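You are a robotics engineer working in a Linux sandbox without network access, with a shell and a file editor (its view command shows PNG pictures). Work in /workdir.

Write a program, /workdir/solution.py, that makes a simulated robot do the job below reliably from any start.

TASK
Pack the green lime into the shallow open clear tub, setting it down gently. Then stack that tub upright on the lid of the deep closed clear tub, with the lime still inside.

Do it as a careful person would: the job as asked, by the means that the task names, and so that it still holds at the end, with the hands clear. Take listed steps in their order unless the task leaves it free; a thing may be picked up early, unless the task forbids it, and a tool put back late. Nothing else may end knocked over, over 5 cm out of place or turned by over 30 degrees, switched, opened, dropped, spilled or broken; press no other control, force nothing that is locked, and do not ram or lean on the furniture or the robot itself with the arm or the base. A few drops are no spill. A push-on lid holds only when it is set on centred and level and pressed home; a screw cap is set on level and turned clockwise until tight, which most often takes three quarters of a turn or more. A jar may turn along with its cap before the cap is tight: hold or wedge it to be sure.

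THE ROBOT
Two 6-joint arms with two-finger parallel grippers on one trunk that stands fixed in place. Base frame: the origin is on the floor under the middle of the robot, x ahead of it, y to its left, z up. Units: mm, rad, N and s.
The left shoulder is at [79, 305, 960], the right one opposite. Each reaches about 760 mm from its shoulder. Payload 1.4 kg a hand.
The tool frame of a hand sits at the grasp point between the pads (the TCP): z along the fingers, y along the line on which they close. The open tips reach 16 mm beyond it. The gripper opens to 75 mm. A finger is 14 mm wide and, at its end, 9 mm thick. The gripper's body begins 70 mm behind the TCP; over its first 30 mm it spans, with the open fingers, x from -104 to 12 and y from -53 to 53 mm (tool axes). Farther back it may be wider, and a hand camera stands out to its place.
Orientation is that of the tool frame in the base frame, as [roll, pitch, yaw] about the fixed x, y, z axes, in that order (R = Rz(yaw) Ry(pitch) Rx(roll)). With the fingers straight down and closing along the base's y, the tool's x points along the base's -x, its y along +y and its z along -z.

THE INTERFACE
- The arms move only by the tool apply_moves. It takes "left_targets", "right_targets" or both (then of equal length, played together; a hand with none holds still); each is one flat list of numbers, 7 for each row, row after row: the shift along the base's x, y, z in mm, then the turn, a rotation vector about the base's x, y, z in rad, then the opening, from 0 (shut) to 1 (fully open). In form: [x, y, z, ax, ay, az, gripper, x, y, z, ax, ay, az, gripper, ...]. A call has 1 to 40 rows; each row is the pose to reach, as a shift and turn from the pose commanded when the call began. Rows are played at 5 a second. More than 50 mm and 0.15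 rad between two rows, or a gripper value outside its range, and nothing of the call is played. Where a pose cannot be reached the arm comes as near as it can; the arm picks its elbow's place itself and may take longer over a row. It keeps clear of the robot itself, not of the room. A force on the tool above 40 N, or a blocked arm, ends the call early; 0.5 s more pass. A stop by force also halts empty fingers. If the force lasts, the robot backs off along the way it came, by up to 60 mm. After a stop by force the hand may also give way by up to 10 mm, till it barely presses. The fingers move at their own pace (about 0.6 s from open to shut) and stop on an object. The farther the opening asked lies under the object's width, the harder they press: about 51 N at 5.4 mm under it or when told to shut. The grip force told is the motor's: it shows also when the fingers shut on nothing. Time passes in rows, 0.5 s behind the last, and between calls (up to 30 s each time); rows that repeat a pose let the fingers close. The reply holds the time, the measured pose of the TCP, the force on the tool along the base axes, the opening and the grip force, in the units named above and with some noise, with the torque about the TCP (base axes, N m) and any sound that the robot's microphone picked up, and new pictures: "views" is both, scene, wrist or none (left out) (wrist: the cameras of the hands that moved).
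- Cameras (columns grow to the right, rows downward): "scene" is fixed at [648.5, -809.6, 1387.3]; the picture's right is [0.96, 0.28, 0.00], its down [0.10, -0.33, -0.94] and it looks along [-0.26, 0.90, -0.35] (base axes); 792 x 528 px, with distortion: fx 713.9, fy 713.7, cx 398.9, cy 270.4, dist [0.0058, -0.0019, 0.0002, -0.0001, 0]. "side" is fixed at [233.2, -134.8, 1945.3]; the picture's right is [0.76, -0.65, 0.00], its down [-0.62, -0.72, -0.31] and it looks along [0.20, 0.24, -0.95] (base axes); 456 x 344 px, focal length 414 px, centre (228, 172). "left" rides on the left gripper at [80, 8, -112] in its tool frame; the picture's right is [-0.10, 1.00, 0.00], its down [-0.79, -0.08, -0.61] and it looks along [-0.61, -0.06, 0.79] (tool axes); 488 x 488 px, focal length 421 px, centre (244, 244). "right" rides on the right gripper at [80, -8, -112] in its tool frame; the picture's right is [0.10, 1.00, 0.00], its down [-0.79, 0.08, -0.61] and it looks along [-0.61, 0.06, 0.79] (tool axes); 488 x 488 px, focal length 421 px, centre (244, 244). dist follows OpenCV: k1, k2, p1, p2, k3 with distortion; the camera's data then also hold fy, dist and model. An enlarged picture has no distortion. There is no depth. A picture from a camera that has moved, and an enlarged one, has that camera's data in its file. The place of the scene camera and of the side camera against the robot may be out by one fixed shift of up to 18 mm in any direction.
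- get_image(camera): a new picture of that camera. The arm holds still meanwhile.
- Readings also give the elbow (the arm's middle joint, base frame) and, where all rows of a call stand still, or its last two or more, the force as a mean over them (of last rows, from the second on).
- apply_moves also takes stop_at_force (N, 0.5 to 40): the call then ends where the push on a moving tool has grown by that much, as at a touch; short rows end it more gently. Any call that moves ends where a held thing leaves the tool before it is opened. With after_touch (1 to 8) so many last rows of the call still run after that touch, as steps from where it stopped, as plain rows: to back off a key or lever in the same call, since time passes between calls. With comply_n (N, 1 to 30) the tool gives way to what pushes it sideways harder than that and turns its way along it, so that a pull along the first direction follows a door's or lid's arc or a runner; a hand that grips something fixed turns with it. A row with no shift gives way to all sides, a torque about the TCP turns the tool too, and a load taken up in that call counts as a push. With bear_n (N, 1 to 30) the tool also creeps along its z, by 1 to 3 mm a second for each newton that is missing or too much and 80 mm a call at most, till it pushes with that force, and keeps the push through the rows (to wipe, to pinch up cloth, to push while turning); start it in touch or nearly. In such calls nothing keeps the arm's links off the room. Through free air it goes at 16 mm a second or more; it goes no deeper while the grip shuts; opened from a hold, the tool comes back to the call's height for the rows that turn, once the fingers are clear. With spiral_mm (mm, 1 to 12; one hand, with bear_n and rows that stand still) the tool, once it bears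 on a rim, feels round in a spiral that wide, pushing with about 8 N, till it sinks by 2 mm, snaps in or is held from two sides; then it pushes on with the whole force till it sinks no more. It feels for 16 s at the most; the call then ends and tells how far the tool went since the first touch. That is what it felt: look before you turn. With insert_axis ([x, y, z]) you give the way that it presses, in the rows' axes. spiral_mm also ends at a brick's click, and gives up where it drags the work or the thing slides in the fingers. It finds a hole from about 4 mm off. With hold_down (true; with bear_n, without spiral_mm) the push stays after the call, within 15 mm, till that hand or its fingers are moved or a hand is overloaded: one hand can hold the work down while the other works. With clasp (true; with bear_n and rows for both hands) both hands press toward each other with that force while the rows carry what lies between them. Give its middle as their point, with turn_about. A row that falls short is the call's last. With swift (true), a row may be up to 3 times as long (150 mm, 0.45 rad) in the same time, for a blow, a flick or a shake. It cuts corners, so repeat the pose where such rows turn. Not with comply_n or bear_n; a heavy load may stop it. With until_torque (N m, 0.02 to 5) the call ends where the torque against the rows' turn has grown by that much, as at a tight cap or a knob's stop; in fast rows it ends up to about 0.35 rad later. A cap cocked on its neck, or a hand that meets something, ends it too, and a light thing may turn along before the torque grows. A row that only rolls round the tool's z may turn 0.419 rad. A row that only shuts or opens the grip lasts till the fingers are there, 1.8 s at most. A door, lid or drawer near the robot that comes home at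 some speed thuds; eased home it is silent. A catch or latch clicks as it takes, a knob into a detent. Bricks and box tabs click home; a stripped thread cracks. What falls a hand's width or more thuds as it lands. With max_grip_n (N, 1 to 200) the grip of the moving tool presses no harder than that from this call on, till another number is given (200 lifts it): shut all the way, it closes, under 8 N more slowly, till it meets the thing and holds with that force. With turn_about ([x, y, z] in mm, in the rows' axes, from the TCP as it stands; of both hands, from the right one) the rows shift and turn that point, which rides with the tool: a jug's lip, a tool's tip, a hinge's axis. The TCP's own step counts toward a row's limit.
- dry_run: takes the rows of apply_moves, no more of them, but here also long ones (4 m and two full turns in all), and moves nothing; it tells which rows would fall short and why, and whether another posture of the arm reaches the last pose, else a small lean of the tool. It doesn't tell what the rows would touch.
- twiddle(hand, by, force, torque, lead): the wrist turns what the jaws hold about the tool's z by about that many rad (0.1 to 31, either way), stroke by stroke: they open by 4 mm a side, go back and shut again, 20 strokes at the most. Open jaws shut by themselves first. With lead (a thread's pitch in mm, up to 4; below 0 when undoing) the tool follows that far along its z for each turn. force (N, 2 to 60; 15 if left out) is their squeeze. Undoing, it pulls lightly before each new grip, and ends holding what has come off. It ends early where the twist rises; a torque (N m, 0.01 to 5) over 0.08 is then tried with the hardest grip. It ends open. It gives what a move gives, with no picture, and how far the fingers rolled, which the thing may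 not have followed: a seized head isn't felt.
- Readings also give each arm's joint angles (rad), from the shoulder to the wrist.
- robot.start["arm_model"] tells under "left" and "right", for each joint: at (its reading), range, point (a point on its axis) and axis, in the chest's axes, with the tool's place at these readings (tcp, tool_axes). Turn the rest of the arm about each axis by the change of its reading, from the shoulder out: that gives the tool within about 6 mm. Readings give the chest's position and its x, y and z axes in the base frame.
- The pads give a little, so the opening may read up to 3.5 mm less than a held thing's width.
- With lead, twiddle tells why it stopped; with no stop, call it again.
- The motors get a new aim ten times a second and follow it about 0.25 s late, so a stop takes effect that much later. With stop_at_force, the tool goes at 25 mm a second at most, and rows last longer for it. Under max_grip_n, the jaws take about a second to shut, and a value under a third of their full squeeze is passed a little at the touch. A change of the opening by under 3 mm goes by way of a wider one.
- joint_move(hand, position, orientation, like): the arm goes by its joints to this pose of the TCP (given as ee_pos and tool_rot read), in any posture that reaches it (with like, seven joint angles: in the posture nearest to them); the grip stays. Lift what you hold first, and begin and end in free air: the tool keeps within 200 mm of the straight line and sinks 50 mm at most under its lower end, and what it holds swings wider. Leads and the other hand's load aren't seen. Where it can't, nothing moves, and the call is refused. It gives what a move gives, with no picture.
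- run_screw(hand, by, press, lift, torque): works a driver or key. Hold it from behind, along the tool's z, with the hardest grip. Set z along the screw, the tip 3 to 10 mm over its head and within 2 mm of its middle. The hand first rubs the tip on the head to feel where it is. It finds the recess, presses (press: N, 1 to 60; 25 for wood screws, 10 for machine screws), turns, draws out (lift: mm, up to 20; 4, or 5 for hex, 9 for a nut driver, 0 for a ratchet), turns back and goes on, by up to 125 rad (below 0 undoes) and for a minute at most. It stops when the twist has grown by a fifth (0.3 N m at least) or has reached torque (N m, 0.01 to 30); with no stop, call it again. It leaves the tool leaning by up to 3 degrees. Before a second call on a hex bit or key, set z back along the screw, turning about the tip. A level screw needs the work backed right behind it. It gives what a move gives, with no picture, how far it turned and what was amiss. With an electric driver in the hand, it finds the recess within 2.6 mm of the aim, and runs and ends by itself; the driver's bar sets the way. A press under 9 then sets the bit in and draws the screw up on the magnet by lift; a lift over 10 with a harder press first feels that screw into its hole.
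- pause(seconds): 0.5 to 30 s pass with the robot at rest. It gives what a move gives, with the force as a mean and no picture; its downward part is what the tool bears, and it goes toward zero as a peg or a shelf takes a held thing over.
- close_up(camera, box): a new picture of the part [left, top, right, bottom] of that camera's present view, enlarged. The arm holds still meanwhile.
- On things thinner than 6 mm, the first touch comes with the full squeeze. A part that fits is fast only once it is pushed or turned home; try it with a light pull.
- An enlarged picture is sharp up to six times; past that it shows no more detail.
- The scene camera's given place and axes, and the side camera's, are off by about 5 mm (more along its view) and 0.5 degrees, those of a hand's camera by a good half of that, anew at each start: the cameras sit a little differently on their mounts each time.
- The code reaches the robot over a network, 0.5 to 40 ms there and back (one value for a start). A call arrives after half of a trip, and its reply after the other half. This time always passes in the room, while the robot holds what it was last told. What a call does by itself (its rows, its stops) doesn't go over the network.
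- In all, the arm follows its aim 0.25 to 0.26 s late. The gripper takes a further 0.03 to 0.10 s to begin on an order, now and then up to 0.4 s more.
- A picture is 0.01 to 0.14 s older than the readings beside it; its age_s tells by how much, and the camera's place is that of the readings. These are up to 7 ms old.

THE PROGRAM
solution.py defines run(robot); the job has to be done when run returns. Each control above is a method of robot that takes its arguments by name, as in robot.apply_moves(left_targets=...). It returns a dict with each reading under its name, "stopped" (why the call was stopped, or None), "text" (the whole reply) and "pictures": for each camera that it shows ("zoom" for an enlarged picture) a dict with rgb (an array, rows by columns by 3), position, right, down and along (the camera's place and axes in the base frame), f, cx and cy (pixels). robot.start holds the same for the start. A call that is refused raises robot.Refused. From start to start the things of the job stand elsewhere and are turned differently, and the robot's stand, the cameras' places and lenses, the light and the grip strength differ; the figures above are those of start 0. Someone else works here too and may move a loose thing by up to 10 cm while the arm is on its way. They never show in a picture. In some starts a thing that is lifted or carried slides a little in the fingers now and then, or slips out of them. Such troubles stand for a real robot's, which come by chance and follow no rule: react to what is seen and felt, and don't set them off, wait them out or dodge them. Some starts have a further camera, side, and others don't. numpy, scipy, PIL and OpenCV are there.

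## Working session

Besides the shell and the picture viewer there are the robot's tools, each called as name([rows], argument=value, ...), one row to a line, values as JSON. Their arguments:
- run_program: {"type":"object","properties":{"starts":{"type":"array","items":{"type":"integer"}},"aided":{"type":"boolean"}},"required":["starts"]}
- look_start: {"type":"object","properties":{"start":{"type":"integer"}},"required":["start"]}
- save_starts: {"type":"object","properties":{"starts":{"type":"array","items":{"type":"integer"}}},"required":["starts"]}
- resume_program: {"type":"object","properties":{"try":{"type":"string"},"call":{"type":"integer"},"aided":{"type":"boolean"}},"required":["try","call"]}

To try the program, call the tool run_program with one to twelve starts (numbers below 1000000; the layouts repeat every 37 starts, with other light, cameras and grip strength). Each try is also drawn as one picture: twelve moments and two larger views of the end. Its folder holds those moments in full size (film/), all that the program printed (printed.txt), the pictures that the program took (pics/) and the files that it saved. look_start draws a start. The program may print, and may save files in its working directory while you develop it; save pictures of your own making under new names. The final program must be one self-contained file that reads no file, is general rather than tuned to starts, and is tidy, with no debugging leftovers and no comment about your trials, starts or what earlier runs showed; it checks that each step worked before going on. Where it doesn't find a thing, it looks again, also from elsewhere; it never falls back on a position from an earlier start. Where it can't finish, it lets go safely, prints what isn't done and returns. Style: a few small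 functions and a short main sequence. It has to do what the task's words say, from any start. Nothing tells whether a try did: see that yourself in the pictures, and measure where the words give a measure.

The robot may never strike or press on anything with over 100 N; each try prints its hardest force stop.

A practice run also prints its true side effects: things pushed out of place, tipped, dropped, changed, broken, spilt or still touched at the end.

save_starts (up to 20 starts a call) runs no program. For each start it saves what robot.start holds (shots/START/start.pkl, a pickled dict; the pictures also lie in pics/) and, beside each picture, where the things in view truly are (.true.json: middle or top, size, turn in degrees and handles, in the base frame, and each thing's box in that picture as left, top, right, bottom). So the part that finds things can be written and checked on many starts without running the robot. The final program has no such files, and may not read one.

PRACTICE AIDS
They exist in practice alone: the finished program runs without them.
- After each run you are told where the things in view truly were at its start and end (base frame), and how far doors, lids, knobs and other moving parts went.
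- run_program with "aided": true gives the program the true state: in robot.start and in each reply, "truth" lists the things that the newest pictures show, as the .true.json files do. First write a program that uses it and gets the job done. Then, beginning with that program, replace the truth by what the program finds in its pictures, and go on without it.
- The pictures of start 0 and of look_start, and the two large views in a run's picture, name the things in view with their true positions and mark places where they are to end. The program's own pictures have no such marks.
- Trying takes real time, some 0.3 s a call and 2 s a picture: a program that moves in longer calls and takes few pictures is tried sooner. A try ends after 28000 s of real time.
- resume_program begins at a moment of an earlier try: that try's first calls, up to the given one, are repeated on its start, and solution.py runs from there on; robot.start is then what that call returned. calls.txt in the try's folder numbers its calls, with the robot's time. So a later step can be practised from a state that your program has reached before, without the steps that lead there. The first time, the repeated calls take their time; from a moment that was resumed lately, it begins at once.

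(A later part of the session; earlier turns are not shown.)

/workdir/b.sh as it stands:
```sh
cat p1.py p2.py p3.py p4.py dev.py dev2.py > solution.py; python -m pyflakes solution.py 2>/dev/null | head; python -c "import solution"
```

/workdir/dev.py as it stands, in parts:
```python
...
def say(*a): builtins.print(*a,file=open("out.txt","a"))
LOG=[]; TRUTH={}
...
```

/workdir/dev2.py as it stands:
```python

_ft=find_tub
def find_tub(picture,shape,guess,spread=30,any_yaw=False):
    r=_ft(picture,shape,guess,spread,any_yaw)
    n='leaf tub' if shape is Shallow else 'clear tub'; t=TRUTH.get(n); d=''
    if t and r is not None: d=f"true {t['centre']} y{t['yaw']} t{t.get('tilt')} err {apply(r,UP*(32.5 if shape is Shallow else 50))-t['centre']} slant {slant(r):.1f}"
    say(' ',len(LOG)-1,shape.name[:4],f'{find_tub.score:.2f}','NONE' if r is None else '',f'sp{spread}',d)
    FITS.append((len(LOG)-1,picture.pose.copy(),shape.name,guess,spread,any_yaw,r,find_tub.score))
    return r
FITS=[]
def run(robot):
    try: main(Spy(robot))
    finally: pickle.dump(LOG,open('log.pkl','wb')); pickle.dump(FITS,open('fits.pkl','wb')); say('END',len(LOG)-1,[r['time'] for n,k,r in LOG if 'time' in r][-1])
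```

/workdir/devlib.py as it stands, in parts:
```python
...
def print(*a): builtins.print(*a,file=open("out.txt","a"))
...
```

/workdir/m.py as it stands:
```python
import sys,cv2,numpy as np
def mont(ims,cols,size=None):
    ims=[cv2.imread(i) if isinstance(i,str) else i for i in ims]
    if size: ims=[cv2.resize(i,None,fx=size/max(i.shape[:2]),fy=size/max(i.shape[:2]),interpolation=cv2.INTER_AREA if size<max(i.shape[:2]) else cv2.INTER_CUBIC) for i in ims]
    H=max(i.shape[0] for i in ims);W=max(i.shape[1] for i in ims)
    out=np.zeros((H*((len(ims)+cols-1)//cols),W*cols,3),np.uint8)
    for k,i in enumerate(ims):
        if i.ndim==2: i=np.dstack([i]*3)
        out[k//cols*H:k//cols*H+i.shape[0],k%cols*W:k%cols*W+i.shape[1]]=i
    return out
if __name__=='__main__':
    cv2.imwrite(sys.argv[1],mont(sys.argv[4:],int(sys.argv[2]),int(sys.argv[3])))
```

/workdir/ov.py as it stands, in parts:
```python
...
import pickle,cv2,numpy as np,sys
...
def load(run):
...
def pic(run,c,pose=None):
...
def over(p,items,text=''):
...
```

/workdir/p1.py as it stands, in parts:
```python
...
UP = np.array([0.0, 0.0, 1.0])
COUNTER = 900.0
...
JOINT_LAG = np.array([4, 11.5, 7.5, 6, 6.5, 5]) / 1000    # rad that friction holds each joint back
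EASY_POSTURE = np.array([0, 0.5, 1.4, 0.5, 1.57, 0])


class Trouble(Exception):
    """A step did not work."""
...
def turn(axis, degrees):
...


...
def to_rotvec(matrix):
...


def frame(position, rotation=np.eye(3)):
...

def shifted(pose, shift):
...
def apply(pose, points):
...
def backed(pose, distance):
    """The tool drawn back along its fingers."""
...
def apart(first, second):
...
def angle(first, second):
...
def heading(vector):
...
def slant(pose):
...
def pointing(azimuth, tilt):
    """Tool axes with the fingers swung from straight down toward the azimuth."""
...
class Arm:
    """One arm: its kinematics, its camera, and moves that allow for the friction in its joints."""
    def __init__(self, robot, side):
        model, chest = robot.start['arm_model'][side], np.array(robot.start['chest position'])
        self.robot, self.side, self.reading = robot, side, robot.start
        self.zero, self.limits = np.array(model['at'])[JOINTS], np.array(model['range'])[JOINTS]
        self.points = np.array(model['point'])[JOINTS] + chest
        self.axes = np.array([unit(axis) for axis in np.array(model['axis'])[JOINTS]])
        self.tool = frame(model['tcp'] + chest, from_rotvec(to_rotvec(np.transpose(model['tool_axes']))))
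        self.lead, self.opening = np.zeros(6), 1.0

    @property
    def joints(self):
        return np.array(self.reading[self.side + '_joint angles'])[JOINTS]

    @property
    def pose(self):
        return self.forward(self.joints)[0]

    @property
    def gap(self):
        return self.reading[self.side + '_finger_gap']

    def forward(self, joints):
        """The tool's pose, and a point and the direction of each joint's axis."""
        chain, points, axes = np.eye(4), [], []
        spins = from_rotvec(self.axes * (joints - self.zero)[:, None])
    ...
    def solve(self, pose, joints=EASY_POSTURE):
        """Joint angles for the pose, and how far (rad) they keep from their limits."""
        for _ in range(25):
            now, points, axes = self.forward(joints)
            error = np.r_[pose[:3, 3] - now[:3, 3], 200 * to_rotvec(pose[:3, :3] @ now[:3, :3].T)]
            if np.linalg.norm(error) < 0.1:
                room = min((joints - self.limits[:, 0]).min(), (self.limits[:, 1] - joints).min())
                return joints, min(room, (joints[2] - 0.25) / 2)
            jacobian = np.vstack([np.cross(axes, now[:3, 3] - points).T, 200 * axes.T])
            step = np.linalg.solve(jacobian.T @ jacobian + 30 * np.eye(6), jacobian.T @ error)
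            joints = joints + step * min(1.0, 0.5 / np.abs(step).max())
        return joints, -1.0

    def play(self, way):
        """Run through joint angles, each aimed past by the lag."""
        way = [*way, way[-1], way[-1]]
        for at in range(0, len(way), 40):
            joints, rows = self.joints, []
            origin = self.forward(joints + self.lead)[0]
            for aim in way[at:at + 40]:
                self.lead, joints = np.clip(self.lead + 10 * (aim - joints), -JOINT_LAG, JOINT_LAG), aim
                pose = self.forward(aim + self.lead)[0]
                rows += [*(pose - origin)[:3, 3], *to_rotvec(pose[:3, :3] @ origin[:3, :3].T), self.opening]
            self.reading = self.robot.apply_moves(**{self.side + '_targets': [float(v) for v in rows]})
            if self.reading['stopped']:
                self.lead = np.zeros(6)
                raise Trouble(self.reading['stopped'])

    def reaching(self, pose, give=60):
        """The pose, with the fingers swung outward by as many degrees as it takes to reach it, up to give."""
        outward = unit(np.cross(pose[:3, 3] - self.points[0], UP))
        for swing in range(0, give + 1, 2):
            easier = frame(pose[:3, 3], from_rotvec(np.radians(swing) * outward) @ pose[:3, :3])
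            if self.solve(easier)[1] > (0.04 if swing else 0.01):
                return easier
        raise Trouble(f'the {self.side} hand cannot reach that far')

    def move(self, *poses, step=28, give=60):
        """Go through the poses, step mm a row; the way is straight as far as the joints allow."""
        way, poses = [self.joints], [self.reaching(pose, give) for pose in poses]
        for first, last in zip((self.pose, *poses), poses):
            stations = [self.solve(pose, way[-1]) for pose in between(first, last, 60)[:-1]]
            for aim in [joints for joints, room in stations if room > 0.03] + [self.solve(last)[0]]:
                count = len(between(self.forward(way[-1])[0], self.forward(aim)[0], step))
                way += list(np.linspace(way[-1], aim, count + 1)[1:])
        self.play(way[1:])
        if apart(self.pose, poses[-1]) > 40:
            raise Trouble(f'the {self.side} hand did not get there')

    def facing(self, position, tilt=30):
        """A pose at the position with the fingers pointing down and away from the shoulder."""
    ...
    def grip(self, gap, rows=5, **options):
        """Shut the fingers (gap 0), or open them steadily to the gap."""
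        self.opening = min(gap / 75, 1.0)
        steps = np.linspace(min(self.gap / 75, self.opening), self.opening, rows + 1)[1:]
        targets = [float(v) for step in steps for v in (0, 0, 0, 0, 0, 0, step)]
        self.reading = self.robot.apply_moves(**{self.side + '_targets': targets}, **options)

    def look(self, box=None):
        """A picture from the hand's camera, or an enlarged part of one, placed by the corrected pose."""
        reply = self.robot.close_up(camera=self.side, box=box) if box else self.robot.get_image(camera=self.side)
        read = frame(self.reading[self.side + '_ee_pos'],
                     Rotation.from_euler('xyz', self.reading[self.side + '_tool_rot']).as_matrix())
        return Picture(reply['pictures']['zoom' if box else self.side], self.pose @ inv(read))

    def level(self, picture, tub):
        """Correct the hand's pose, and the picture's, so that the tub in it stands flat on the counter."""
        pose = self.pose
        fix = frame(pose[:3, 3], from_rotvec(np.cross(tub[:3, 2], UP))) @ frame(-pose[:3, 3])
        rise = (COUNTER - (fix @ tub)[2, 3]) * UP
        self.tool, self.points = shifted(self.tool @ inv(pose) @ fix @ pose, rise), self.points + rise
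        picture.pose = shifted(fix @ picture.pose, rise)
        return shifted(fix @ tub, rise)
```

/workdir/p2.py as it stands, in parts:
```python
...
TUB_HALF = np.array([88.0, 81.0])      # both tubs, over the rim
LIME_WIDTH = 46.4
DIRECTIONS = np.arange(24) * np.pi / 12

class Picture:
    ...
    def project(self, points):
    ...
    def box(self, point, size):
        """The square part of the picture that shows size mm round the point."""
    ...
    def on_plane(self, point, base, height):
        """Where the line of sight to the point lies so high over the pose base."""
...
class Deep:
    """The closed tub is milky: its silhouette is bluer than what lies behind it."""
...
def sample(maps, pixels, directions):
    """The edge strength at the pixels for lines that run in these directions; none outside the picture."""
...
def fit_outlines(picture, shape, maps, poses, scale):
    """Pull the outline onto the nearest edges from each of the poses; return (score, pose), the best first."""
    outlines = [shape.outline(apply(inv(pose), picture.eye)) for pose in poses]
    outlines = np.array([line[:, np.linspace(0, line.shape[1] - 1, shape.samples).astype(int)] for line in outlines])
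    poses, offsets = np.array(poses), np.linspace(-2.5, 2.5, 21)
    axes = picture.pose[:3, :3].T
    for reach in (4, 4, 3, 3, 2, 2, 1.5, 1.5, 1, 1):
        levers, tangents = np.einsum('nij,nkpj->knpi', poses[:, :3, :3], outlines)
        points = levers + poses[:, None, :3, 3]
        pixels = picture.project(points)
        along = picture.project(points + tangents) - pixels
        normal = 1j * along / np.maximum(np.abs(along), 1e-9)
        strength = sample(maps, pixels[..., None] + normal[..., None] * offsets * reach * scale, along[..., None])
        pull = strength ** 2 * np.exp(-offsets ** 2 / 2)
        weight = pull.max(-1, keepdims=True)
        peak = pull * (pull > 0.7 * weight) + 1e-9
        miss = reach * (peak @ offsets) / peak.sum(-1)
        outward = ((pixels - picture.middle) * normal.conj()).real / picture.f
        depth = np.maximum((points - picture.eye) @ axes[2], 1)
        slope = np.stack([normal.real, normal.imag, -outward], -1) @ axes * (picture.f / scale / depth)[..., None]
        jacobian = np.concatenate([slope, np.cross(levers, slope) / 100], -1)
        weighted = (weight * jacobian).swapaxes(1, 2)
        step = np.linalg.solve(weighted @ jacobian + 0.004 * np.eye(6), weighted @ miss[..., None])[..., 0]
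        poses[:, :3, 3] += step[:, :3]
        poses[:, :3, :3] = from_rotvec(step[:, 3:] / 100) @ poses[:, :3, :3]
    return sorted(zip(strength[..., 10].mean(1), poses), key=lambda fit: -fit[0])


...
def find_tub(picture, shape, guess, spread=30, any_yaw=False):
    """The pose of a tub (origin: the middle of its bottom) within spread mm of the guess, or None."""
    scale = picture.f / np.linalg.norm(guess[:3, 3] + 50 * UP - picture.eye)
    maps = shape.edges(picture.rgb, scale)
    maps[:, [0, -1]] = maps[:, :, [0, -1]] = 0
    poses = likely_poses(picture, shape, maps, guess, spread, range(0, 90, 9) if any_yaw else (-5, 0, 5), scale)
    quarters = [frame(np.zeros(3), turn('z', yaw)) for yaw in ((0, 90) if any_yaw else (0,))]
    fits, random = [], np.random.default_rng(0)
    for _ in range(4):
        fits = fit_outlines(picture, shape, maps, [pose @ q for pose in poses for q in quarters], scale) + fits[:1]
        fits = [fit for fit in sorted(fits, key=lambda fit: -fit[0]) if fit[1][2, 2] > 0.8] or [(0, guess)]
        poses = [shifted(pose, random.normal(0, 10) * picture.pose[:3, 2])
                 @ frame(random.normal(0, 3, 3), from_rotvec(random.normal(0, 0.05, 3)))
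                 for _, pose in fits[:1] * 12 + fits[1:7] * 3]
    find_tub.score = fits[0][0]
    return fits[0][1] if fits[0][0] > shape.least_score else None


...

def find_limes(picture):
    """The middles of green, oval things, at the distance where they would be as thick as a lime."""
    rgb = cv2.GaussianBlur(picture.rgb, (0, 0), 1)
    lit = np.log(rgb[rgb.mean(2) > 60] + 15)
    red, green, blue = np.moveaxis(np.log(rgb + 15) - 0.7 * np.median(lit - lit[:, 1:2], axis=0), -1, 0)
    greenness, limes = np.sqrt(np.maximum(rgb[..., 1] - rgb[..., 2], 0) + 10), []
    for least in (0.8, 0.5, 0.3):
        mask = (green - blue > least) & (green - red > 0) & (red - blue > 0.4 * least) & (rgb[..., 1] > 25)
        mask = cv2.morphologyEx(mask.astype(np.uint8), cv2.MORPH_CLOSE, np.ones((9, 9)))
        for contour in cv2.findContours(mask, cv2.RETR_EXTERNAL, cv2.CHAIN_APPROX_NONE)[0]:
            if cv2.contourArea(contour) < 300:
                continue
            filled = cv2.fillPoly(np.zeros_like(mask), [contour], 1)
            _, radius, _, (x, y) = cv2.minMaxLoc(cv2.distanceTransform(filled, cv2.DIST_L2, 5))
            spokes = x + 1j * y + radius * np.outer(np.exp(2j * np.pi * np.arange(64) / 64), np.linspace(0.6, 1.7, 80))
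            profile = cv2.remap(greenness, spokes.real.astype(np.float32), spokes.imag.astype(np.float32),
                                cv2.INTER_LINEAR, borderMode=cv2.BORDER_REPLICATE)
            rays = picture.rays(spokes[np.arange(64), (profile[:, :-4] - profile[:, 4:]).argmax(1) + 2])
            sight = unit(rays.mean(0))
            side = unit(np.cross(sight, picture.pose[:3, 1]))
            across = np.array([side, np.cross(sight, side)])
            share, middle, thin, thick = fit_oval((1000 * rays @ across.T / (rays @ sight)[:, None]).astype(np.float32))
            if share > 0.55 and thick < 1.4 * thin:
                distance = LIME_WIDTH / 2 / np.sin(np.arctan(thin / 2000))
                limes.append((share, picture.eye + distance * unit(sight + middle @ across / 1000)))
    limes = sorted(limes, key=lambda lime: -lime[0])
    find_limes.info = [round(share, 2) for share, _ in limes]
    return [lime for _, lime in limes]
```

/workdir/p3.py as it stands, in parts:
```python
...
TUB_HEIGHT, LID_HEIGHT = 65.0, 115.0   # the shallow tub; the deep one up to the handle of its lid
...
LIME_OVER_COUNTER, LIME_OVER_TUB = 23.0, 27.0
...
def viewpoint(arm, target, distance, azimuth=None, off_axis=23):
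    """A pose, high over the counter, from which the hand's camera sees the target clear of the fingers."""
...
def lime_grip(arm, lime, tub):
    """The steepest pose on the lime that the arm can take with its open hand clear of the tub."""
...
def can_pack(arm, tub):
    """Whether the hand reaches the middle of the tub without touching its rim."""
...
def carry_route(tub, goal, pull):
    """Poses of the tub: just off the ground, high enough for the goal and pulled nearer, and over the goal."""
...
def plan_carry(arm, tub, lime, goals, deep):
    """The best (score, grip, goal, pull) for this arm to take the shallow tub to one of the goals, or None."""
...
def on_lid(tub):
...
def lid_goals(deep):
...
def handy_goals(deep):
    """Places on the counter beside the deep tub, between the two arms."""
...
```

View /workdir/my/b.png

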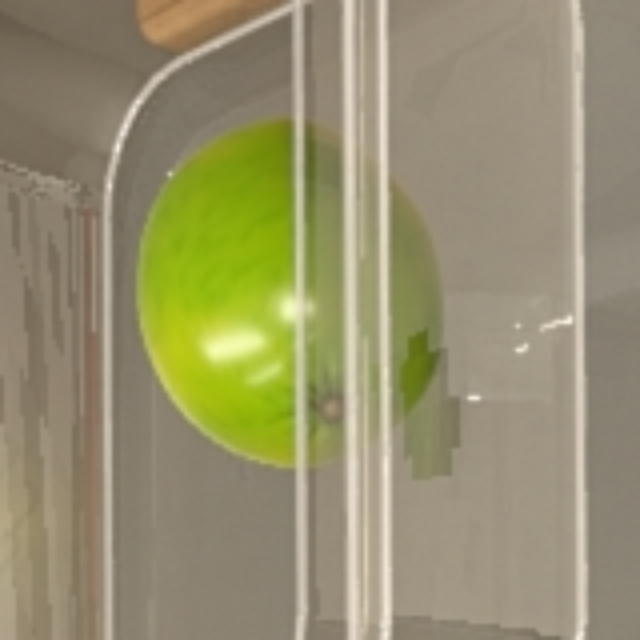

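```bash
cd /workdir; ls runs/*/fits.pkl; python - <<'E'
s=open('p2.py').read()
s=s.replace("""    return sorted(zip(strength[..., 10].mean(1), poses), key=lambda fit: -fit[0])
""","""    scores = strength[..., 10].mean(1) - 2 * (1 - poses[:, 2, 2])
    return sorted(zip(scores, poses), key=lambda fit: -fit[0])
""")
s=s.replace("""        fits = [fit for fit in sorted(fits, key=lambda fit: -fit[0]) if fit[1][2, 2] > 0.8] or [(0, guess)]
""","""        fits.sort(key=lambda fit: -fit[0])
""")
open('p2.py','w').write(s)
E
cat > t4.py <<'E'
from ov import *
import glob,os
def truthat(log,c,name):
    for i in range(c,-1,-1):
        for t in log[i][2].get('truth',[]):
            if t['name']==name: return t
runs=sorted(os.path.basename(os.path.dirname(f)) for f in glob.glob(sys.argv[1]+'/fits.pkl'))
for run in runs:
    log,F=load(run)
    for c,pose,name,guess,spread,ay,r,sc in F:
        if name[0]!='d' or spread<20: continue
        p=pic(run,c,pose); Deep.least_score=-1
        n=find_tub(p,Deep,guess,spread,ay); t=truthat(log,c,'clear tub')
        cam=list(log[c][2]['pictures'])[0]
        print(run,c,cam,spread,f'old {sc:.2f} new {find_tub.score:.2f} slant {slant(n):.1f} err',apply(n,50*UP)-t['centre'])
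E
python t4.py 'runs/021*'
```

```text
runs/018_start0/fits.pkl
runs/018_start12/fits.pkl
runs/018_start8/fits.pkl
runs/019_start0/fits.pkl
runs/019_start1/fits.pkl
runs/019_start12/fits.pkl
runs/019_start2/fits.pkl
runs/019_start3/fits.pkl
runs/019_start9/fits.pkl
runs/021_start1/fits.pkl
runs/021_start11/fits.pkl
runs/021_start13/fits.pkl
runs/021_start22/fits.pkl
runs/021_start5/fits.pkl
runs/021_start9/fits.pkl
021_start1 4 left 130 old 0.47 new 0.47 slant 3.6 err [ -3.9  -3.9 -10.5]
021_start1 27 left 130 old 0.49 new 0.49 slant 0.5 err [4.6 8.5 1.2]
021_start1 45 right 130 old 0.51 new 0.51 slant 4.1 err [-9.8 16.4 19.1]
021_start1 55 right 40 old 0.40 new 0.40 slant 1.2 err [ 1.6 -0.3 -3.7]
021_start11 4 left 130 old 0.49 new 0.49 slant 3.0 err [-0.9  8.9 12.3]
021_start11 29 left 130 old 0.51 new 0.51 slant 0.5 err [-10.7   5.9   0.7]
021_start11 51 left 130 old 0.51 new 0.51 slant 0.2 err [-10.5   4.8  -4.9]
021_start11 77 left 130 old 0.52 new 0.52 slant 0.1 err [-9.8  5.4 -3.7]
021_start11 95 right 130 old 0.56 new 0.56 slant 4.1 err [-4.4  5.4 12.2]
021_start11 111 right 40 old 0.41 new 0.41 slant 1.6 err [ 3.5 -9.8 -4.9]
021_start13 4 left 130 old 0.51 new 0.50 slant 3.7 err [ 1.5  9.6 11.4]
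021_start13 29 left 130 old 0.52 new 0.52 slant 0.2 err [-9.1  1.7 -0.2]
021_start13 52 left 130 old 0.51 new 0.51 slant 0.9 err [-9.2 -2.9 -3.6]
021_start13 70 right 130 old 0.50 new 0.50 slant 0.5 err [-1.7  5.8 12.2]
021_start13 80 right 40 old 0.40 new 0.40 slant 1.1 err [1.6 1.4 0. ]
021_start22 4 left 130 old 0.49 new 0.49 slant 0.5 err [-1.7 -1.8 -3.2]
021_start22 29 left 130 old 0.50 new 0.50 slant 0.1 err [-3.1 -3.7 -0.6]
021_start22 51 left 130 old 0.50 new 0.50 slant 0.5 err [-2.9 -2.1 -3.6]
021_start22 71 left 130 old 0.50 new 0.50 slant 0.8 err [-2.4  1.  -3.6]
021_start22 89 right 130 old 0.52 new 0.52 slant 1.6 err [-11.4  -1.7   1. ]
021_start22 97 right 40 old 0.50 new 0.50 slant 0.8 err [-5.8  1.9 -3.6]
021_start22 102 left 130 old 0.54 new 0.47 slant 1.0 err [188.9 -20.1  -0.4]
021_start22 104 left 30 old 0.51 new 0.52 slant 5.7 err [37.1 -2.9 57. ]
021_start22 110 right 40 old 0.22 new 0.12 slant 14.7 err [199.2  30.4   5.8]
021_start22 114 left 130 old 0.53 new 0.29 slant 28.4 err [123.6   0.9  35.5]
021_start22 119 right 40 old 0.20 new 0.25 slant 1.9 err [168.6  30.3  67.1]
021_start22 122 left 130 old 0.53 new 0.28 slant 29.1 err [121.1   0.8  35.2]
021_start22 127 right 40 old 0.21 new 0.27 slant 2.8 err [169.1  31.   65.9]
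021_start5 4 left 130 old 0.44 new 0.39 slant 13.4 err [-15.   12.7   4.4]
021_start5 29 left 130 old 0.49 new 0.49 slant 1.5 err [ -0.9   5.8 -20. ]
021_start5 47 right 130 old 0.50 new 0.50 slant 0.8 err [ 2.9 -1.7  3.4]
021_start5 77 left 130 old 0.51 new 0.51 slant 1.3 err [  4.4   3.9 -10.6]
021_start5 112 left 130 old 0.49 new 0.49 slant 1.4 err [ 6.9 12.3 14.1]
021_start5 148 left 130 old 0.50 new 0.50 slant 1.3 err [ 0.7 -0.5 -7.7]
021_start5 183 left 130 old 0.51 new 0.51 slant 3.3 err [12.6 10.9 26.4]
021_start5 218 left 130 old 0.51 new 0.51 slant 0.3 err [2.  5.4 0.6]
021_start9 4 left 130 old 0.47 new 0.44 slant 10.1 err [-18.4   4.1  -0.2]
021_start9 7 left 30 old 0.24 new 0.25 slant 2.6 err [-29.8  -3.9 -15. ]
021_start9 9 left 130 old 0.29 new 0.29 slant 4.4 err [ -48.2 -164.4   52. ]
021_start9 11 left 30 old 0.25 new 0.24 slant 2.9 err [ -15.2 -195.4    2.8]
021_start9 13 left 130 old 0.32 new 0.27 slant 6.6 err [-107.6  210.4   49.9]
021_start9 15 left 30 old 0.22 new 0.11 slant 15.4 err [-108.2  188.3    4.8]
021_start9 18 right 130 old 0.36 new 0.30 slant 11.5 err [ -58.5 -207.4  -14.6]
021_start9 20 right 30 old 0.35 new 0.34 slant 8.0 err [ -52.9 -208.5  -13.2]
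021_start9 42 right 130 old 0.34 new 0.33 slant 5.6 err [ -73.3 -214.9   -3. ]
021_start9 44 right 30 old 0.24 new 0.22 slant 9.5 err [  40.3 -180.5  -21. ]
021_start9 47 left 130 old 0.38 new 0.34 slant 8.0 err [129.7  58.5   1.7]
021_start9 49 left 30 old 0.22 new 0.19 slant 4.3 err [124.9 107.8 -17. ]
021_start9 51 left 130 old 0.31 new 0.30 slant 4.7 err [ -52.3 -160.8   16.1]
021_start9 57 right 130 old 0.35 new 0.33 slant 6.9 err [ -51.9 -194.3    2.4]
021_start9 62 right 130 old 0.34 new 0.34 slant 5.3 err [ -58.6 -200.2    0.3]
021_start9 67 right 130 old 0.41 new 0.34 slant 3.8 err [ -67.3 -209.     1.1]
021_start9 72 right 130 old 0.44 new 0.31 slant 7.2 err [ -47.  -194.4  -17.6]
021_start9 77 right 130 old 0.43 new 0.30 slant 5.8 err [ -27.2 -193.7  -37.7]
```

```bash
cd /workdir; python - <<'E'
s=open('p2.py').read()
s=s.replace("""    return fits[0][1] if fits[0][0] > shape.least_score else None
""","""    return fits[0][1] if fits[0][0] > shape.least_score + (0.08 if any_yaw else 0) else None
""")
s=s.replace('''def find_limes(picture):
    """The middles of green, oval things, at the distance where they would be as thick as a lime."""
    rgb = cv2.GaussianBlur(picture.rgb, (0, 0), 1)
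    lit = np.log(rgb[rgb.mean(2) > 60] + 15)
    red, green, blue = np.moveaxis(np.log(rgb + 15) - 0.7 * np.median(lit - lit[:, 1:2], axis=0), -1, 0)
    greenness, limes = np.sqrt(np.maximum(rgb[..., 1] - rgb[..., 2], 0) + 10), []
    for least in (0.8, 0.5, 0.3):
        mask = (green - blue > least) & (green - red > 0) & (red - blue > 0.4 * least) & (rgb[..., 1] > 25)
        mask = cv2.morphologyEx(mask.astype(np.uint8), cv2.MORPH_CLOSE, np.ones((9, 9)))
''','''def green_mask(rgb, least):
    """Where the picture is lime green by at least so much, allowing for its colour cast."""
    lit = np.log(rgb[rgb.mean(2) > 60] + 15)
    red, green, blue = np.moveaxis(np.log(rgb + 15) - 0.7 * np.median(lit - lit[:, 1:2], axis=0), -1, 0)
    mask = (green - blue > least) & (green - red > 0) & (red - blue > 0.4 * least) & (rgb[..., 1] > 25)
    return cv2.morphologyEx(mask.astype(np.uint8), cv2.MORPH_CLOSE, np.ones((9, 9)))


def find_limes(picture):
    """The middles of green, oval things, at the distance where they would be as thick as a lime."""
    rgb = cv2.GaussianBlur(picture.rgb, (0, 0), 1)
    greenness, limes = np.sqrt(np.maximum(rgb[..., 1] - rgb[..., 2], 0) + 10), []
    for least in (0.8, 0.5, 0.3):
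        mask = green_mask(rgb, least)
''')
s=s.replace('''    limes = sorted(limes, key=lambda lime: -lime[0])
    find_limes.info = [round(share, 2) for share, _ in limes]
    return [lime for _, lime in limes]
''','''    return [lime for _, lime in sorted(limes, key=lambda lime: -lime[0])]


def lime_in(picture, tub):
    """Where on the tub's floor, in its own axes, a green patch of the lime's size lies; None if there is none."""
    radius = picture.f * 26 / np.linalg.norm(apply(tub, LIME_OVER_TUB * UP) - picture.eye)
    reach = np.arange(-int(1.5 * radius), int(1.5 * radius) + 1)
    ratio = np.hypot(*np.meshgrid(reach, reach)) / radius
    pattern = np.interp(ratio, [0, 0.8, 1.25, 1.5], [1, 1, -0.5, 0])
    green = green_mask(cv2.GaussianBlur(picture.rgb, (0, 0), 1), 0.25).astype(np.float32)
    match = cv2.filter2D(green, -1, pattern / pattern[pattern > 0].sum(), borderType=cv2.BORDER_CONSTANT)
    spots = np.array([(x, y, LIME_OVER_TUB) for x, y in product(range(-52, 53), repeat=2)])
    scores = sample(match[None].repeat(24, 0), picture.project(apply(tub, spots)), 1)
    lime_in.score = scores.max()
    return spots[scores.argmax()] if scores.max() > 0.5 else None
''')
open('p2.py','w').write(s)
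E
cat > t5.py <<'E'
from ov import *
import glob,os
def truthat(log,c,name):
    for i in range(c,-1,-1):
        for t in log[i][2].get('truth',[]):
            if t['name']==name: return t
runs=sorted(os.path.basename(os.path.dirname(f)) for f in glob.glob(sys.argv[1]+'/fits.pkl'))
neg=[];pos=[]
for run in runs:
    log,F=load(run)
    for c,pose,name,guess,spread,ay,r,sc in F:
        if name[0]!='s' or r is None: continue
        p=pic(run,c,pose); l=lime_in(p,r); T=truthat(log,c,'leaf tub'); L=truthat(log,c,'lime')
        if T is None or L is None: continue
        d=np.array(L['centre'])-T['centre']
        if np.hypot(*d[:2])<60 and abs(d[2]+5)<12:
            e=None if l is None else (apply(r,l)-apply(r,32.5*UP)-d)
            pos.append((lime_in.score,99 if e is None else np.hypot(*e[:2]),run,c,log[c][0]))
        elif lime_in.score>0.15: neg.append((round(lime_in.score,2),run,c,d))
print(len(pos),'scores',np.percentile([p[0] for p in pos],[0,5,25,50,100])*100,'err',np.percentile([p[1] for p in pos],[50,75,90,100]))
for p in sorted(pos)[:5]+sorted(pos,key=lambda p:-p[1])[:6]: print(p)
for n in sorted(neg,key=lambda n:-n[0])[:12]: print(n)
E
python t5.py 'runs/0[12]*'
```

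```text
161 scores [43.3 78.3 94.1 97.1 99.5] err [ 2.4  3.2  4.1 99. ]
(np.float32(0.43256506), 99, '021_start13', 67, 'close_up')
(np.float32(0.50015813), np.float64(22.18658798989025), '018_start8', 48, 'close_up')
(np.float32(0.60559225), np.float64(3.556317446334442), '021_start11', 92, 'close_up')
(np.float32(0.64426786), np.float64(4.113085712846643), '021_start11', 66, 'close_up')
(np.float32(0.65298843), np.float64(3.9560307560646), '019_start0', 48, 'close_up')
(np.float32(0.43256506), 99, '021_start13', 67, 'close_up')
(np.float32(0.50015813), np.float64(22.18658798989025), '018_start8', 48, 'close_up')
(np.float32(0.7103625), np.float64(16.553709252303612), '019_start12', 48, 'close_up')
(np.float32(0.92731136), np.float64(6.8050402644005), '019_start1', 48, 'close_up')
(np.float32(0.88020486), np.float64(6.3410738323850175), '019_start3', 48, 'close_up')
(np.float32(0.9044674), np.float64(6.152120777481138), '019_start3', 52, 'close_up')
(np.float32(0.52), '019_start2', 24, array([-15.,  -4.,  79.]))
(np.float32(0.52), '021_start1', 20, array([-16.,  -5.,  72.]))
(np.float32(0.51), '018_start0', 78, array([-20.,  -4.,  71.]))
(np.float32(0.5), '018_start0', 214, array([-93., -47., 149.]))
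(np.float32(0.5), '019_start1', 22, array([-15.,  -3.,  72.]))
(np.float32(0.45), '018_start0', 76, array([-111.,  -37.,  150.]))
(np.float32(0.45), '018_start0', 160, array([-102.,  -38.,  146.]))
(np.float32(0.43), '019_start1', 20, array([-99., -52., 147.]))
(np.float32(0.41), '018_start0', 48, array([-110.,  -35.,  150.]))
(np.float32(0.38), '018_start0', 20, array([-110.,  -33.,  147.]))
(np.float32(0.37), '018_start0', 216, array([-11.,  -4.,  71.]))
(np.float32(0.36), '018_start0', 104, array([-110.,  -36.,  148.]))
```

```bash
cd /workdir; cat > t6.py <<'E'
from ov import *
ims=[]
for a in sys.argv[1:]:
    run,c=a.split(':'); c=int(c)
    f=[f for f in load(run)[1] if f[0]==c and f[2][0]=='s'][0]; p=pic(run,c,f[1]); l=lime_in(p,f[6])
    im=over(p,[],f'{a} {lime_in.score:.2f}'); m=green_mask(cv2.GaussianBlur(p.rgb,(0,0),1),.25)
    cv2.drawContours(im,cv2.findContours(m,cv2.RETR_LIST,1)[0],-1,(255,0,255),1)
    if l is not None: u=p.project(apply(f[6],l)); cv2.circle(im,(int(u.real),int(u.imag)),3,(0,0,255),-1)
    ims.append(im)
cv2.imwrite('my/a.png',mont(ims,4))
E
python t6.py 018_start8:48 019_start12:48 021_start13:67 019_start1:48
```

```text
(no output)
```

View /workdir/my/a.png

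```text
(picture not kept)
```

```bash
cd /workdir; cp p1.py old/p1_v1.py; cp p4.py old/p4_v1.py; python - <<'E'
s=open('p1.py').read()
s=s.replace("""        self.lead, self.opening = np.zeros(6), 1.0
""","""        self.lead, self.sag, self.opening, self.view = np.zeros(6), np.zeros(6), 1.0, None
""")
a=s.index("    def play(self, way):"); b=s.index("    def reaching(")
s=s[:a]+'''    def send(self, rows, **options):
        """Play rows of shift, turn and opening."""
        try:
            self.reading = self.robot.apply_moves(**{self.side + '_targets': np.ravel(rows).tolist()}, **options)
        except self.robot.Refused as refusal:
            raise Trouble(str(refusal)) from None

    def play(self, way):
        """Run through joint angles, each aimed past by the lag and by the sag seen so far."""
        way = [*way, way[-1], way[-1]]
        for at in range(0, len(way), 40):
            joints, rows = self.joints, []
            origin = self.forward(joints + self.lead + self.sag)[0]
            for aim in way[at:at + 40]:
                self.lead, joints = np.clip(self.lead + 10 * (aim - joints), -JOINT_LAG, JOINT_LAG), aim
                command = np.clip(aim + self.lead + self.sag, *self.limits.T)
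                command[2] = max(command[2], LEAST_ELBOW)
                pose = self.forward(command)[0]
                rows.append([*(pose - origin)[:3, 3], *to_rotvec(pose[:3, :3] @ origin[:3, :3].T), self.opening])
            self.send(rows)
            if self.reading['stopped'] or apart(self.pose, self.forward(joints)[0]) > 40:
                raise Trouble(self.reading['stopped'] or f'the {self.side} hand did not get there')
            self.sag = np.clip(command - self.lead - self.joints, -0.1, 0.1)

'''+s[b:]
s=s.replace("""        self.play(way[1:])
        if apart(self.pose, poses[-1]) > 40:
            raise Trouble(f'the {self.side} hand did not get there')
""","""        self.play(way[1:])
""")
a=s.index("        steps = np.linspace(min(self.gap"); b=s.index("    def look(")
s=s[:a]+'''        for _ in range(2):
            steps = np.linspace(min(self.gap / 75, self.opening), self.opening, rows + 1)[1:]
            self.send([(0, 0, 0, 0, 0, 0, step) for step in steps], **options)
            if self.gap > 75 * self.opening - 4:
                break

'''+s[b:]
s=s.replace("""EASY_POSTURE = np.array([0, 0.5, 1.4, 0.5, 1.57, 0])
""","""EASY_POSTURE = np.array([0, 0.5, 1.4, 0.5, 1.57, 0])
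LEAST_ELBOW = 0.25                                        # rad short of a stretched arm
""").replace("(joints[2] - 0.25) / 2","(joints[2] - LEAST_ELBOW) / 2")
s=s.replace('''    @property
    def gap(self):
        return self.reading[self.side + '_finger_gap']
''','''    @property
    def gap(self):
        return self.reading[self.side + '_finger_gap']

    @property
    def holding(self):
        return self.opening == 0 and self.gap > 5
''')
open('p1.py','w').write(s)

s=open('p2.py').read()
s=s.replace("LIME_WIDTH = 46.4\n","LIME_WIDTH = 46.4\n")
open('p2.py','w').write(s)
E
cat > p4.py <<'E'
# ---------------------------------------------------------------- finding the things

LIME_SHARE = 0.3                       # of the weight of the packed tub
FAR = 130                              # mm round a place within which a look finds a thing


def park(arm):
    """Take the empty hand up and back to its own side."""
    if arm.holding:
        set_down(arm, [], arm.gap + 20)
    x, y, z = arm.pose[:3, 3]
    way = [arm.facing(np.array([min(x, 300) if z < COUNTER else x, y, COUNTER + 125]), 14)] if z < COUNTER + 110 else []
    home, arm.opening = frame([300, 1.1 * arm.points[0, 1], COUNTER + 220], pointing(0, 38)), 1.0
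    if apart(arm.pose, home) > 25:
        arm.move(*way, home)


def by_distance(arms, point):
    return sorted(arms, key=lambda arm: abs(arm.points[0, 1] - point[1]))


def places(first):
    """Places along the counter to look at, outward from the first."""
    sideways = [first + y for y in (0, -170, 170, -340, 340, -510, 510) if abs(first + y) < 620]
    return [frame([x, y, COUNTER]) for part in (sideways[:3], sideways[3:]) for x in (540, 660) for y in part]


def see_tub(arm, shape, guess, spread=FAR, distance=330, aim=40, level=True, **view):
    """Look for a tub near the guess; one that stands on the counter also levels the hand."""
    arm.move(viewpoint(arm, guess[:3, 3] + aim * UP, distance, **view))
    arm.view = arm.look()
    tub = find_tub(arm.view, shape, guess, spread, any_yaw=spread >= FAR)
    if tub is None:
        raise Trouble(f'the {shape.name} is not where it was expected')
    return arm.level(tub) if level and not on_lid(tub) and slant(tub) < 9 else tub


def see_lime(picture, guess):
    """The lime on the counter near the guess, placed by both its size and the counter's height."""
    for lime in find_limes(picture):
        lying = picture.on_plane(lime, frame(COUNTER * UP), LIME_OVER_COUNTER)
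        fits = np.linalg.norm(lime - lying) < 0.2 * np.linalg.norm(lime - picture.eye)
        if fits and np.linalg.norm(lying - guess) < 1.5 * FAR:
            return (lime + lying) / 2
    raise Trouble('the lime is not where it was expected')


def search(arms, name, guesses, see):
    """Look at one place after the other, each with the nearer hand, till see(arm, guess) finds the thing."""
    for guess in guesses:
        arm, other = by_distance(arms, guess[:3, 3] - [0, 80, 0])
        with suppress(Trouble):
            park(other)
            return see(arm, guess)
    raise Trouble(f'the {name} was not found')


def survey_deep(arm, guess):
    rough = see_tub(arm, Deep, guess, distance=420, level=False, off_axis=27)
    return see_tub(arm, Deep, frame([*rough[:2, 3], COUNTER]), distance=380, off_axis=25)


def survey_shallow(arm, guess):
    tub = see_tub(arm, Shallow, guess, distance=380)
    if apart(tub, guess) > 70:
        tub = see_tub(arm, Shallow, tub, 40)
    return tub, lime_in(arm.view, tub)


def survey_lime(arm, guess):
    target = guess[:3, 3] + LIME_OVER_COUNTER * UP
    arm.move(viewpoint(arm, target, 400))
    return see_lime(arm.look(), target)


# ---------------------------------------------------------------- letting go

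def let_go(arm, gap):
    """Open slowly and draw the hand out backward."""
    arm.grip(gap, 8)
    arm.move(backed(arm.pose, 60), backed(arm.pose, 130), step=14)


def set_down(arm, way, gap, give=60):
    """Take what the hand holds along the way, lower it till it rests, and let go."""
    for pose in way:
        with suppress(Trouble):
            if arm.holding:
                arm.move(pose, step=16, give=give)
    for _ in range(30):
        height = arm.pose[2, 3]
        with suppress(Trouble):
            if arm.holding:
                arm.move(shifted(arm.pose, -12 * UP), step=4, give=give)
        if arm.pose[2, 3] > height - 5:
            break
    let_go(arm, gap)


# ---------------------------------------------------------------- packing the lime

def pick_lime(arm, lime, tub):
    """Close in on the lime, looking again on the way, and grip it lightly."""
    for _ in range(4):
        arm.move(viewpoint(arm, lime, 270))
        lime = see_lime(arm.look(), lime)
        grip = lime_grip(arm, lime, tub)
        arm.move(backed(grip, 70))
        lime = see_lime(arm.look(), lime)
        if np.linalg.norm(lime - grip[:3, 3]) < 25:
            break
    else:
        raise Trouble('the lime keeps moving')
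    grip = frame(lime, grip[:3, :3])
    try:
        arm.move(backed(grip, 35), grip, step=12)
        arm.grip(0, 7, max_grip_n=12)
        if not 38 < arm.gap < 64:
            raise Trouble('the fingers missed the lime')
    except Trouble:
        let_go(arm, 75)
        raise
    return grip


def held_lime(arm, picture):
    """The lime's middle in the axes of the hand that holds it."""
    seen = [apply(inv(arm.pose), lime) for lime in find_limes(picture)]
    return next((lime * [1, 0, 1] for lime in seen if np.linalg.norm(lime) < 25), np.zeros(3))


def put_lime(arm, pose):
    """Lower the lime slowly a little past the pose, where it should touch, and release it there."""
    arm.move(shifted(pose, 22 * UP), step=16)
    arm.move(shifted(pose, -7 * UP), step=4)
    say(f'   put lag {arm.pose[2,3]-pose[2,3]:.1f}')
    if arm.pose[2, 3] > pose[2, 3] + 14:
        raise Trouble('something is under the lime')
    let_go(arm, arm.gap + 12)


def hover_over(arm, tub):
    """Bring the lime over the tub; return the tub as seen from there, and the picture."""
    for _ in range(3):
        if not arm.holding:
            raise Trouble('the lime slipped out')
        tub = see_tub(arm, Shallow, tub, distance=310, off_axis=18)
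        arm.move(shifted(backed(arm.facing(apply(tub, LIME_OVER_TUB * UP)), 25), 65 * UP))
        picture = arm.look()
        near = find_tub(picture, Shallow, tub, 15)
        if arm.holding and near is not None and apart(near, tub) < 25:
            return near, picture
    raise Trouble('the shallow tub keeps moving')


def pack_lime(arm, lime, tub):
    """Take the lime and set it down in the middle of the tub; if that fails, put it back."""
    grip = pick_lime(arm, lime, tub)
    above = shifted(grip, 115 * UP)
    try:
        arm.move(above, step=20)
        tub, picture = hover_over(arm, tub)
        put_lime(arm, arm.facing(apply(tub, LIME_OVER_TUB * UP)) @ frame(-held_lime(arm, picture)))
    except Trouble:
        if arm.holding:
            set_down(arm, [frame([*arm.pose[:2, 3], above[2, 3]], arm.pose[:3, :3]), above, shifted(grip, 18 * UP)], 75)
        raise


# ---------------------------------------------------------------- moving the shallow tub

def look_on(watcher, shape, guess, spread, aim):
    """See a tub with the second hand from its own side, well clear of the hand at work."""
    return see_tub(watcher, shape, guess, spread, 440, aim, azimuth=-70 * np.sign(watcher.points[0, 1]))


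def watch_tub(watcher, expected, spread=30):
    """The shallow tub near the expected pose in an enlarged picture, and that picture."""
    picture = watcher.look(watcher.view.box(expected[:3, 3] + 10 * UP, 340))
    tub = find_tub(picture, Shallow, expected, spread)
    if tub is None:
        raise Trouble('the shallow tub is not where it should be')
    return tub, picture


def take_tub(holder, watcher, tub, grip):
    """Pinch the tub's wall; return where the holder and where the watcher have the tub."""
    seen = look_on(watcher, Shallow, tub, 45, 40)
    tub = see_tub(holder, Shallow, tub, 45)
    holder.opening = 0.6
    try:
        holder.move(backed(tub @ grip, 130), backed(tub @ grip, 70))
        if apart(watch_tub(watcher, seen)[0], seen) > 14:
            raise Trouble('the shallow tub has moved')
        holder.move(tub @ grip, step=12)
        holder.grip(0, max_grip_n=200)
        if not 8 < holder.gap < 18:
            raise Trouble('the fingers missed the wall of the tub')
    except Trouble:
        let_go(holder, 45)
        raise
    return tub, seen


def seat_tub(holder, watcher, tub, lime, deep):
    """Steer the weight of the held tub over the lid's narrow handle and lower it till it rests there."""
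    deep, lowered = look_on(watcher, Deep, deep, FAR, 95), False
    for allowed in np.linspace(2.3, 4.5, 10):
        if not holder.holding:
            raise Trouble('the tub slipped out')
        tub, picture = watch_tub(watcher, tub, 40)
        deep = find_tub(picture, Deep, deep, 15)
        if deep is None:
            raise Trouble('the deep tub is not where it was')
        seen = lime_in(picture, tub)
        lime = lime if seen is None else seen
        goal = min(lid_goals(deep), key=lambda goal: angle(goal, tub)) @ frame(-LIME_SHARE * lime * [1, 1, 0])
        along, across, gap = (tub - goal)[:3, 3] @ deep[:3, :3]
        say(f'   seat along {along:.1f} across {across:.1f} gap {gap:.1f} ang {angle(goal,tub):.1f} lime {lime} seen {seen is not None}')
        aligned = abs(across) < allowed and abs(along) < 3 * allowed and slant(inv(goal) @ tub) < allowed + 1
        if aligned and lowered and gap < 5:
            return
        start, change = holder.pose, shifted(goal, (-7 if aligned else 9) * UP) @ inv(tub)
        way = [shifted(start, (10 - gap) * UP)] if gap < 4 and not aligned else []
        holder.move(*way, change @ start, step=4 if aligned else 10, give=4)
        tub, lowered = holder.pose @ inv(start) @ tub, aligned
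    raise Trouble('the tub would not settle over the handle')


def carry_tub(holder, watcher, tub, lime, deep, plan):
    """Take the shallow tub to the plan's goal while the other hand watches; if that fails, put it back."""
    _, grip, goal, pull = plan
    tub, seen = take_tub(holder, watcher, tub, grip)
    route, way_back = carry_route(tub, goal, pull), [shifted(tub, 15 * UP)]
    try:
        for station in route[:2]:
            holder.move(station @ grip, step=12, give=8)
            expected = holder.pose @ inv(grip)
            held = tub @ inv(seen) @ watch_tub(watcher, seen @ inv(tub) @ expected)[0]
            say(f'   held off {apart(held,expected):.1f} ang {angle(held,expected):.1f}')
            grip = inv(held) @ holder.pose
            if not holder.holding or apart(held, expected) > 22 or angle(held, expected) > 11:
                raise Trouble('the tub slid in the fingers')
            way_back.insert(0, station)
        holder.move(route[2] @ grip, step=20, give=8)
        way_back.insert(0, shifted(route[2], 10 * UP))
        if on_lid(goal):
            seat_tub(holder, watcher, holder.pose @ inv(grip), lime, deep)
    except Trouble:
        with suppress(Trouble):
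            park(watcher)
        set_down(holder, [pose @ grip for pose in way_back], 42, give=12)
        raise
    if on_lid(goal):
        let_go(holder, 42)
    else:
        set_down(holder, [shifted(goal, 15 * UP) @ grip], 42, give=8)


def move_tub(arms, tub, lime, deep, to_lid):
    """Stack the tub if the arm on that side can; else bring it to where both arms reach it well. Return the goal."""
    holder, watcher = by_distance(arms, deep[:3, 3])
    plan = to_lid and plan_carry(holder, tub, lime, lid_goals(deep), deep)
    if not plan:
        plans = [plan_carry(arm, tub, lime, handy_goals(deep), deep) or (-9,) for arm in (holder, watcher)]
        if plans[1][0] > plans[0][0]:
            holder, watcher, plans = watcher, holder, plans[::-1]
        plan = plans[0]
    if len(plan) == 1:
        raise Trouble('no hand can take the shallow tub from where it is')
    say('   plan',holder.side,(plan[2]@plan[1]-plan[2])[:3,3],plan[2][:3,3],plan[3])
    park(holder)
    carry_tub(holder, watcher, tub, lime, deep, plan)
    return plan[2]


def check_stack(arms, tub):
    """See the stack from the side: the deep tub, and whether the shallow one stands level on the middle of its lid."""
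    holder, watcher = by_distance(arms, tub[:3, 3])
    park(holder)
    deep = look_on(watcher, Deep, frame([*tub[:2, 3], COUNTER], turn('z', heading(tub[:3, 0]))), 45, 95)
    stack = inv(deep) @ watch_tub(watcher, tub, 50)[0]
    say('   stack',stack[:3,3],slant(stack))
    return deep, slant(stack) < 6 and apart(stack, frame(LID_HEIGHT * UP)) < 25


# ---------------------------------------------------------------- the job

def main(robot):
    arms = [Arm(robot, 'left'), Arm(robot, 'right')]
    tubs, deeps, missing = [], [], 'the lime is not packed'
    for _ in range(10):
        try:
            for arm in arms:
                park(arm)
            tub, lime = search(arms, 'shallow tub', tubs + places(0), survey_shallow)
            say('round',tub[:3,3],slant(tub),lime)
            tubs = [tub]
            if lime is None:
                found = search(arms, 'lime', places(-280), survey_lime)
                arm = by_distance(arms, found)[0]
                if can_pack(arm, tub):
                    pack_lime(arm, found, tub)
                    continue
            if on_lid(tub):
                deep, stacked = check_stack(arms, tub)
                if stacked and lime is not None:
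                    park(arms[0]); park(arms[1])
                    print('The lime is in the shallow tub, and that stands on the lid.')
                    return
            else:
                deep = search(arms, 'deep tub', deeps + places(280), survey_deep)
            deeps = [deep]
            tubs = [tub, lid_goals(deep)[0]]
            tubs.insert(0, move_tub(arms, tub, np.zeros(3) if lime is None else lime, deep, lime is not None))
        except Trouble as trouble:
            say('TROUBLE',len(LOG)-1,trouble)
    print('Not done.')
E
python - <<'E'
s=open('/workdir/p1.py').read()
s=s.replace('''    def level(self, picture, tub):
        """Correct the hand's pose, and the picture's, so that the tub in it stands flat on the counter."""''','''    def level(self, tub):
        """Correct the hand's pose, and its last view's, so that the tub in that view stands flat on the counter."""''')
s=s.replace("        picture.pose = shifted(fix @ picture.pose, rise)\n","        self.view.pose = shifted(fix @ self.view.pose, rise)\n")
open('/workdir/p1.py','w').write(s)
E
sh b.sh
```

```text
(no output)
```

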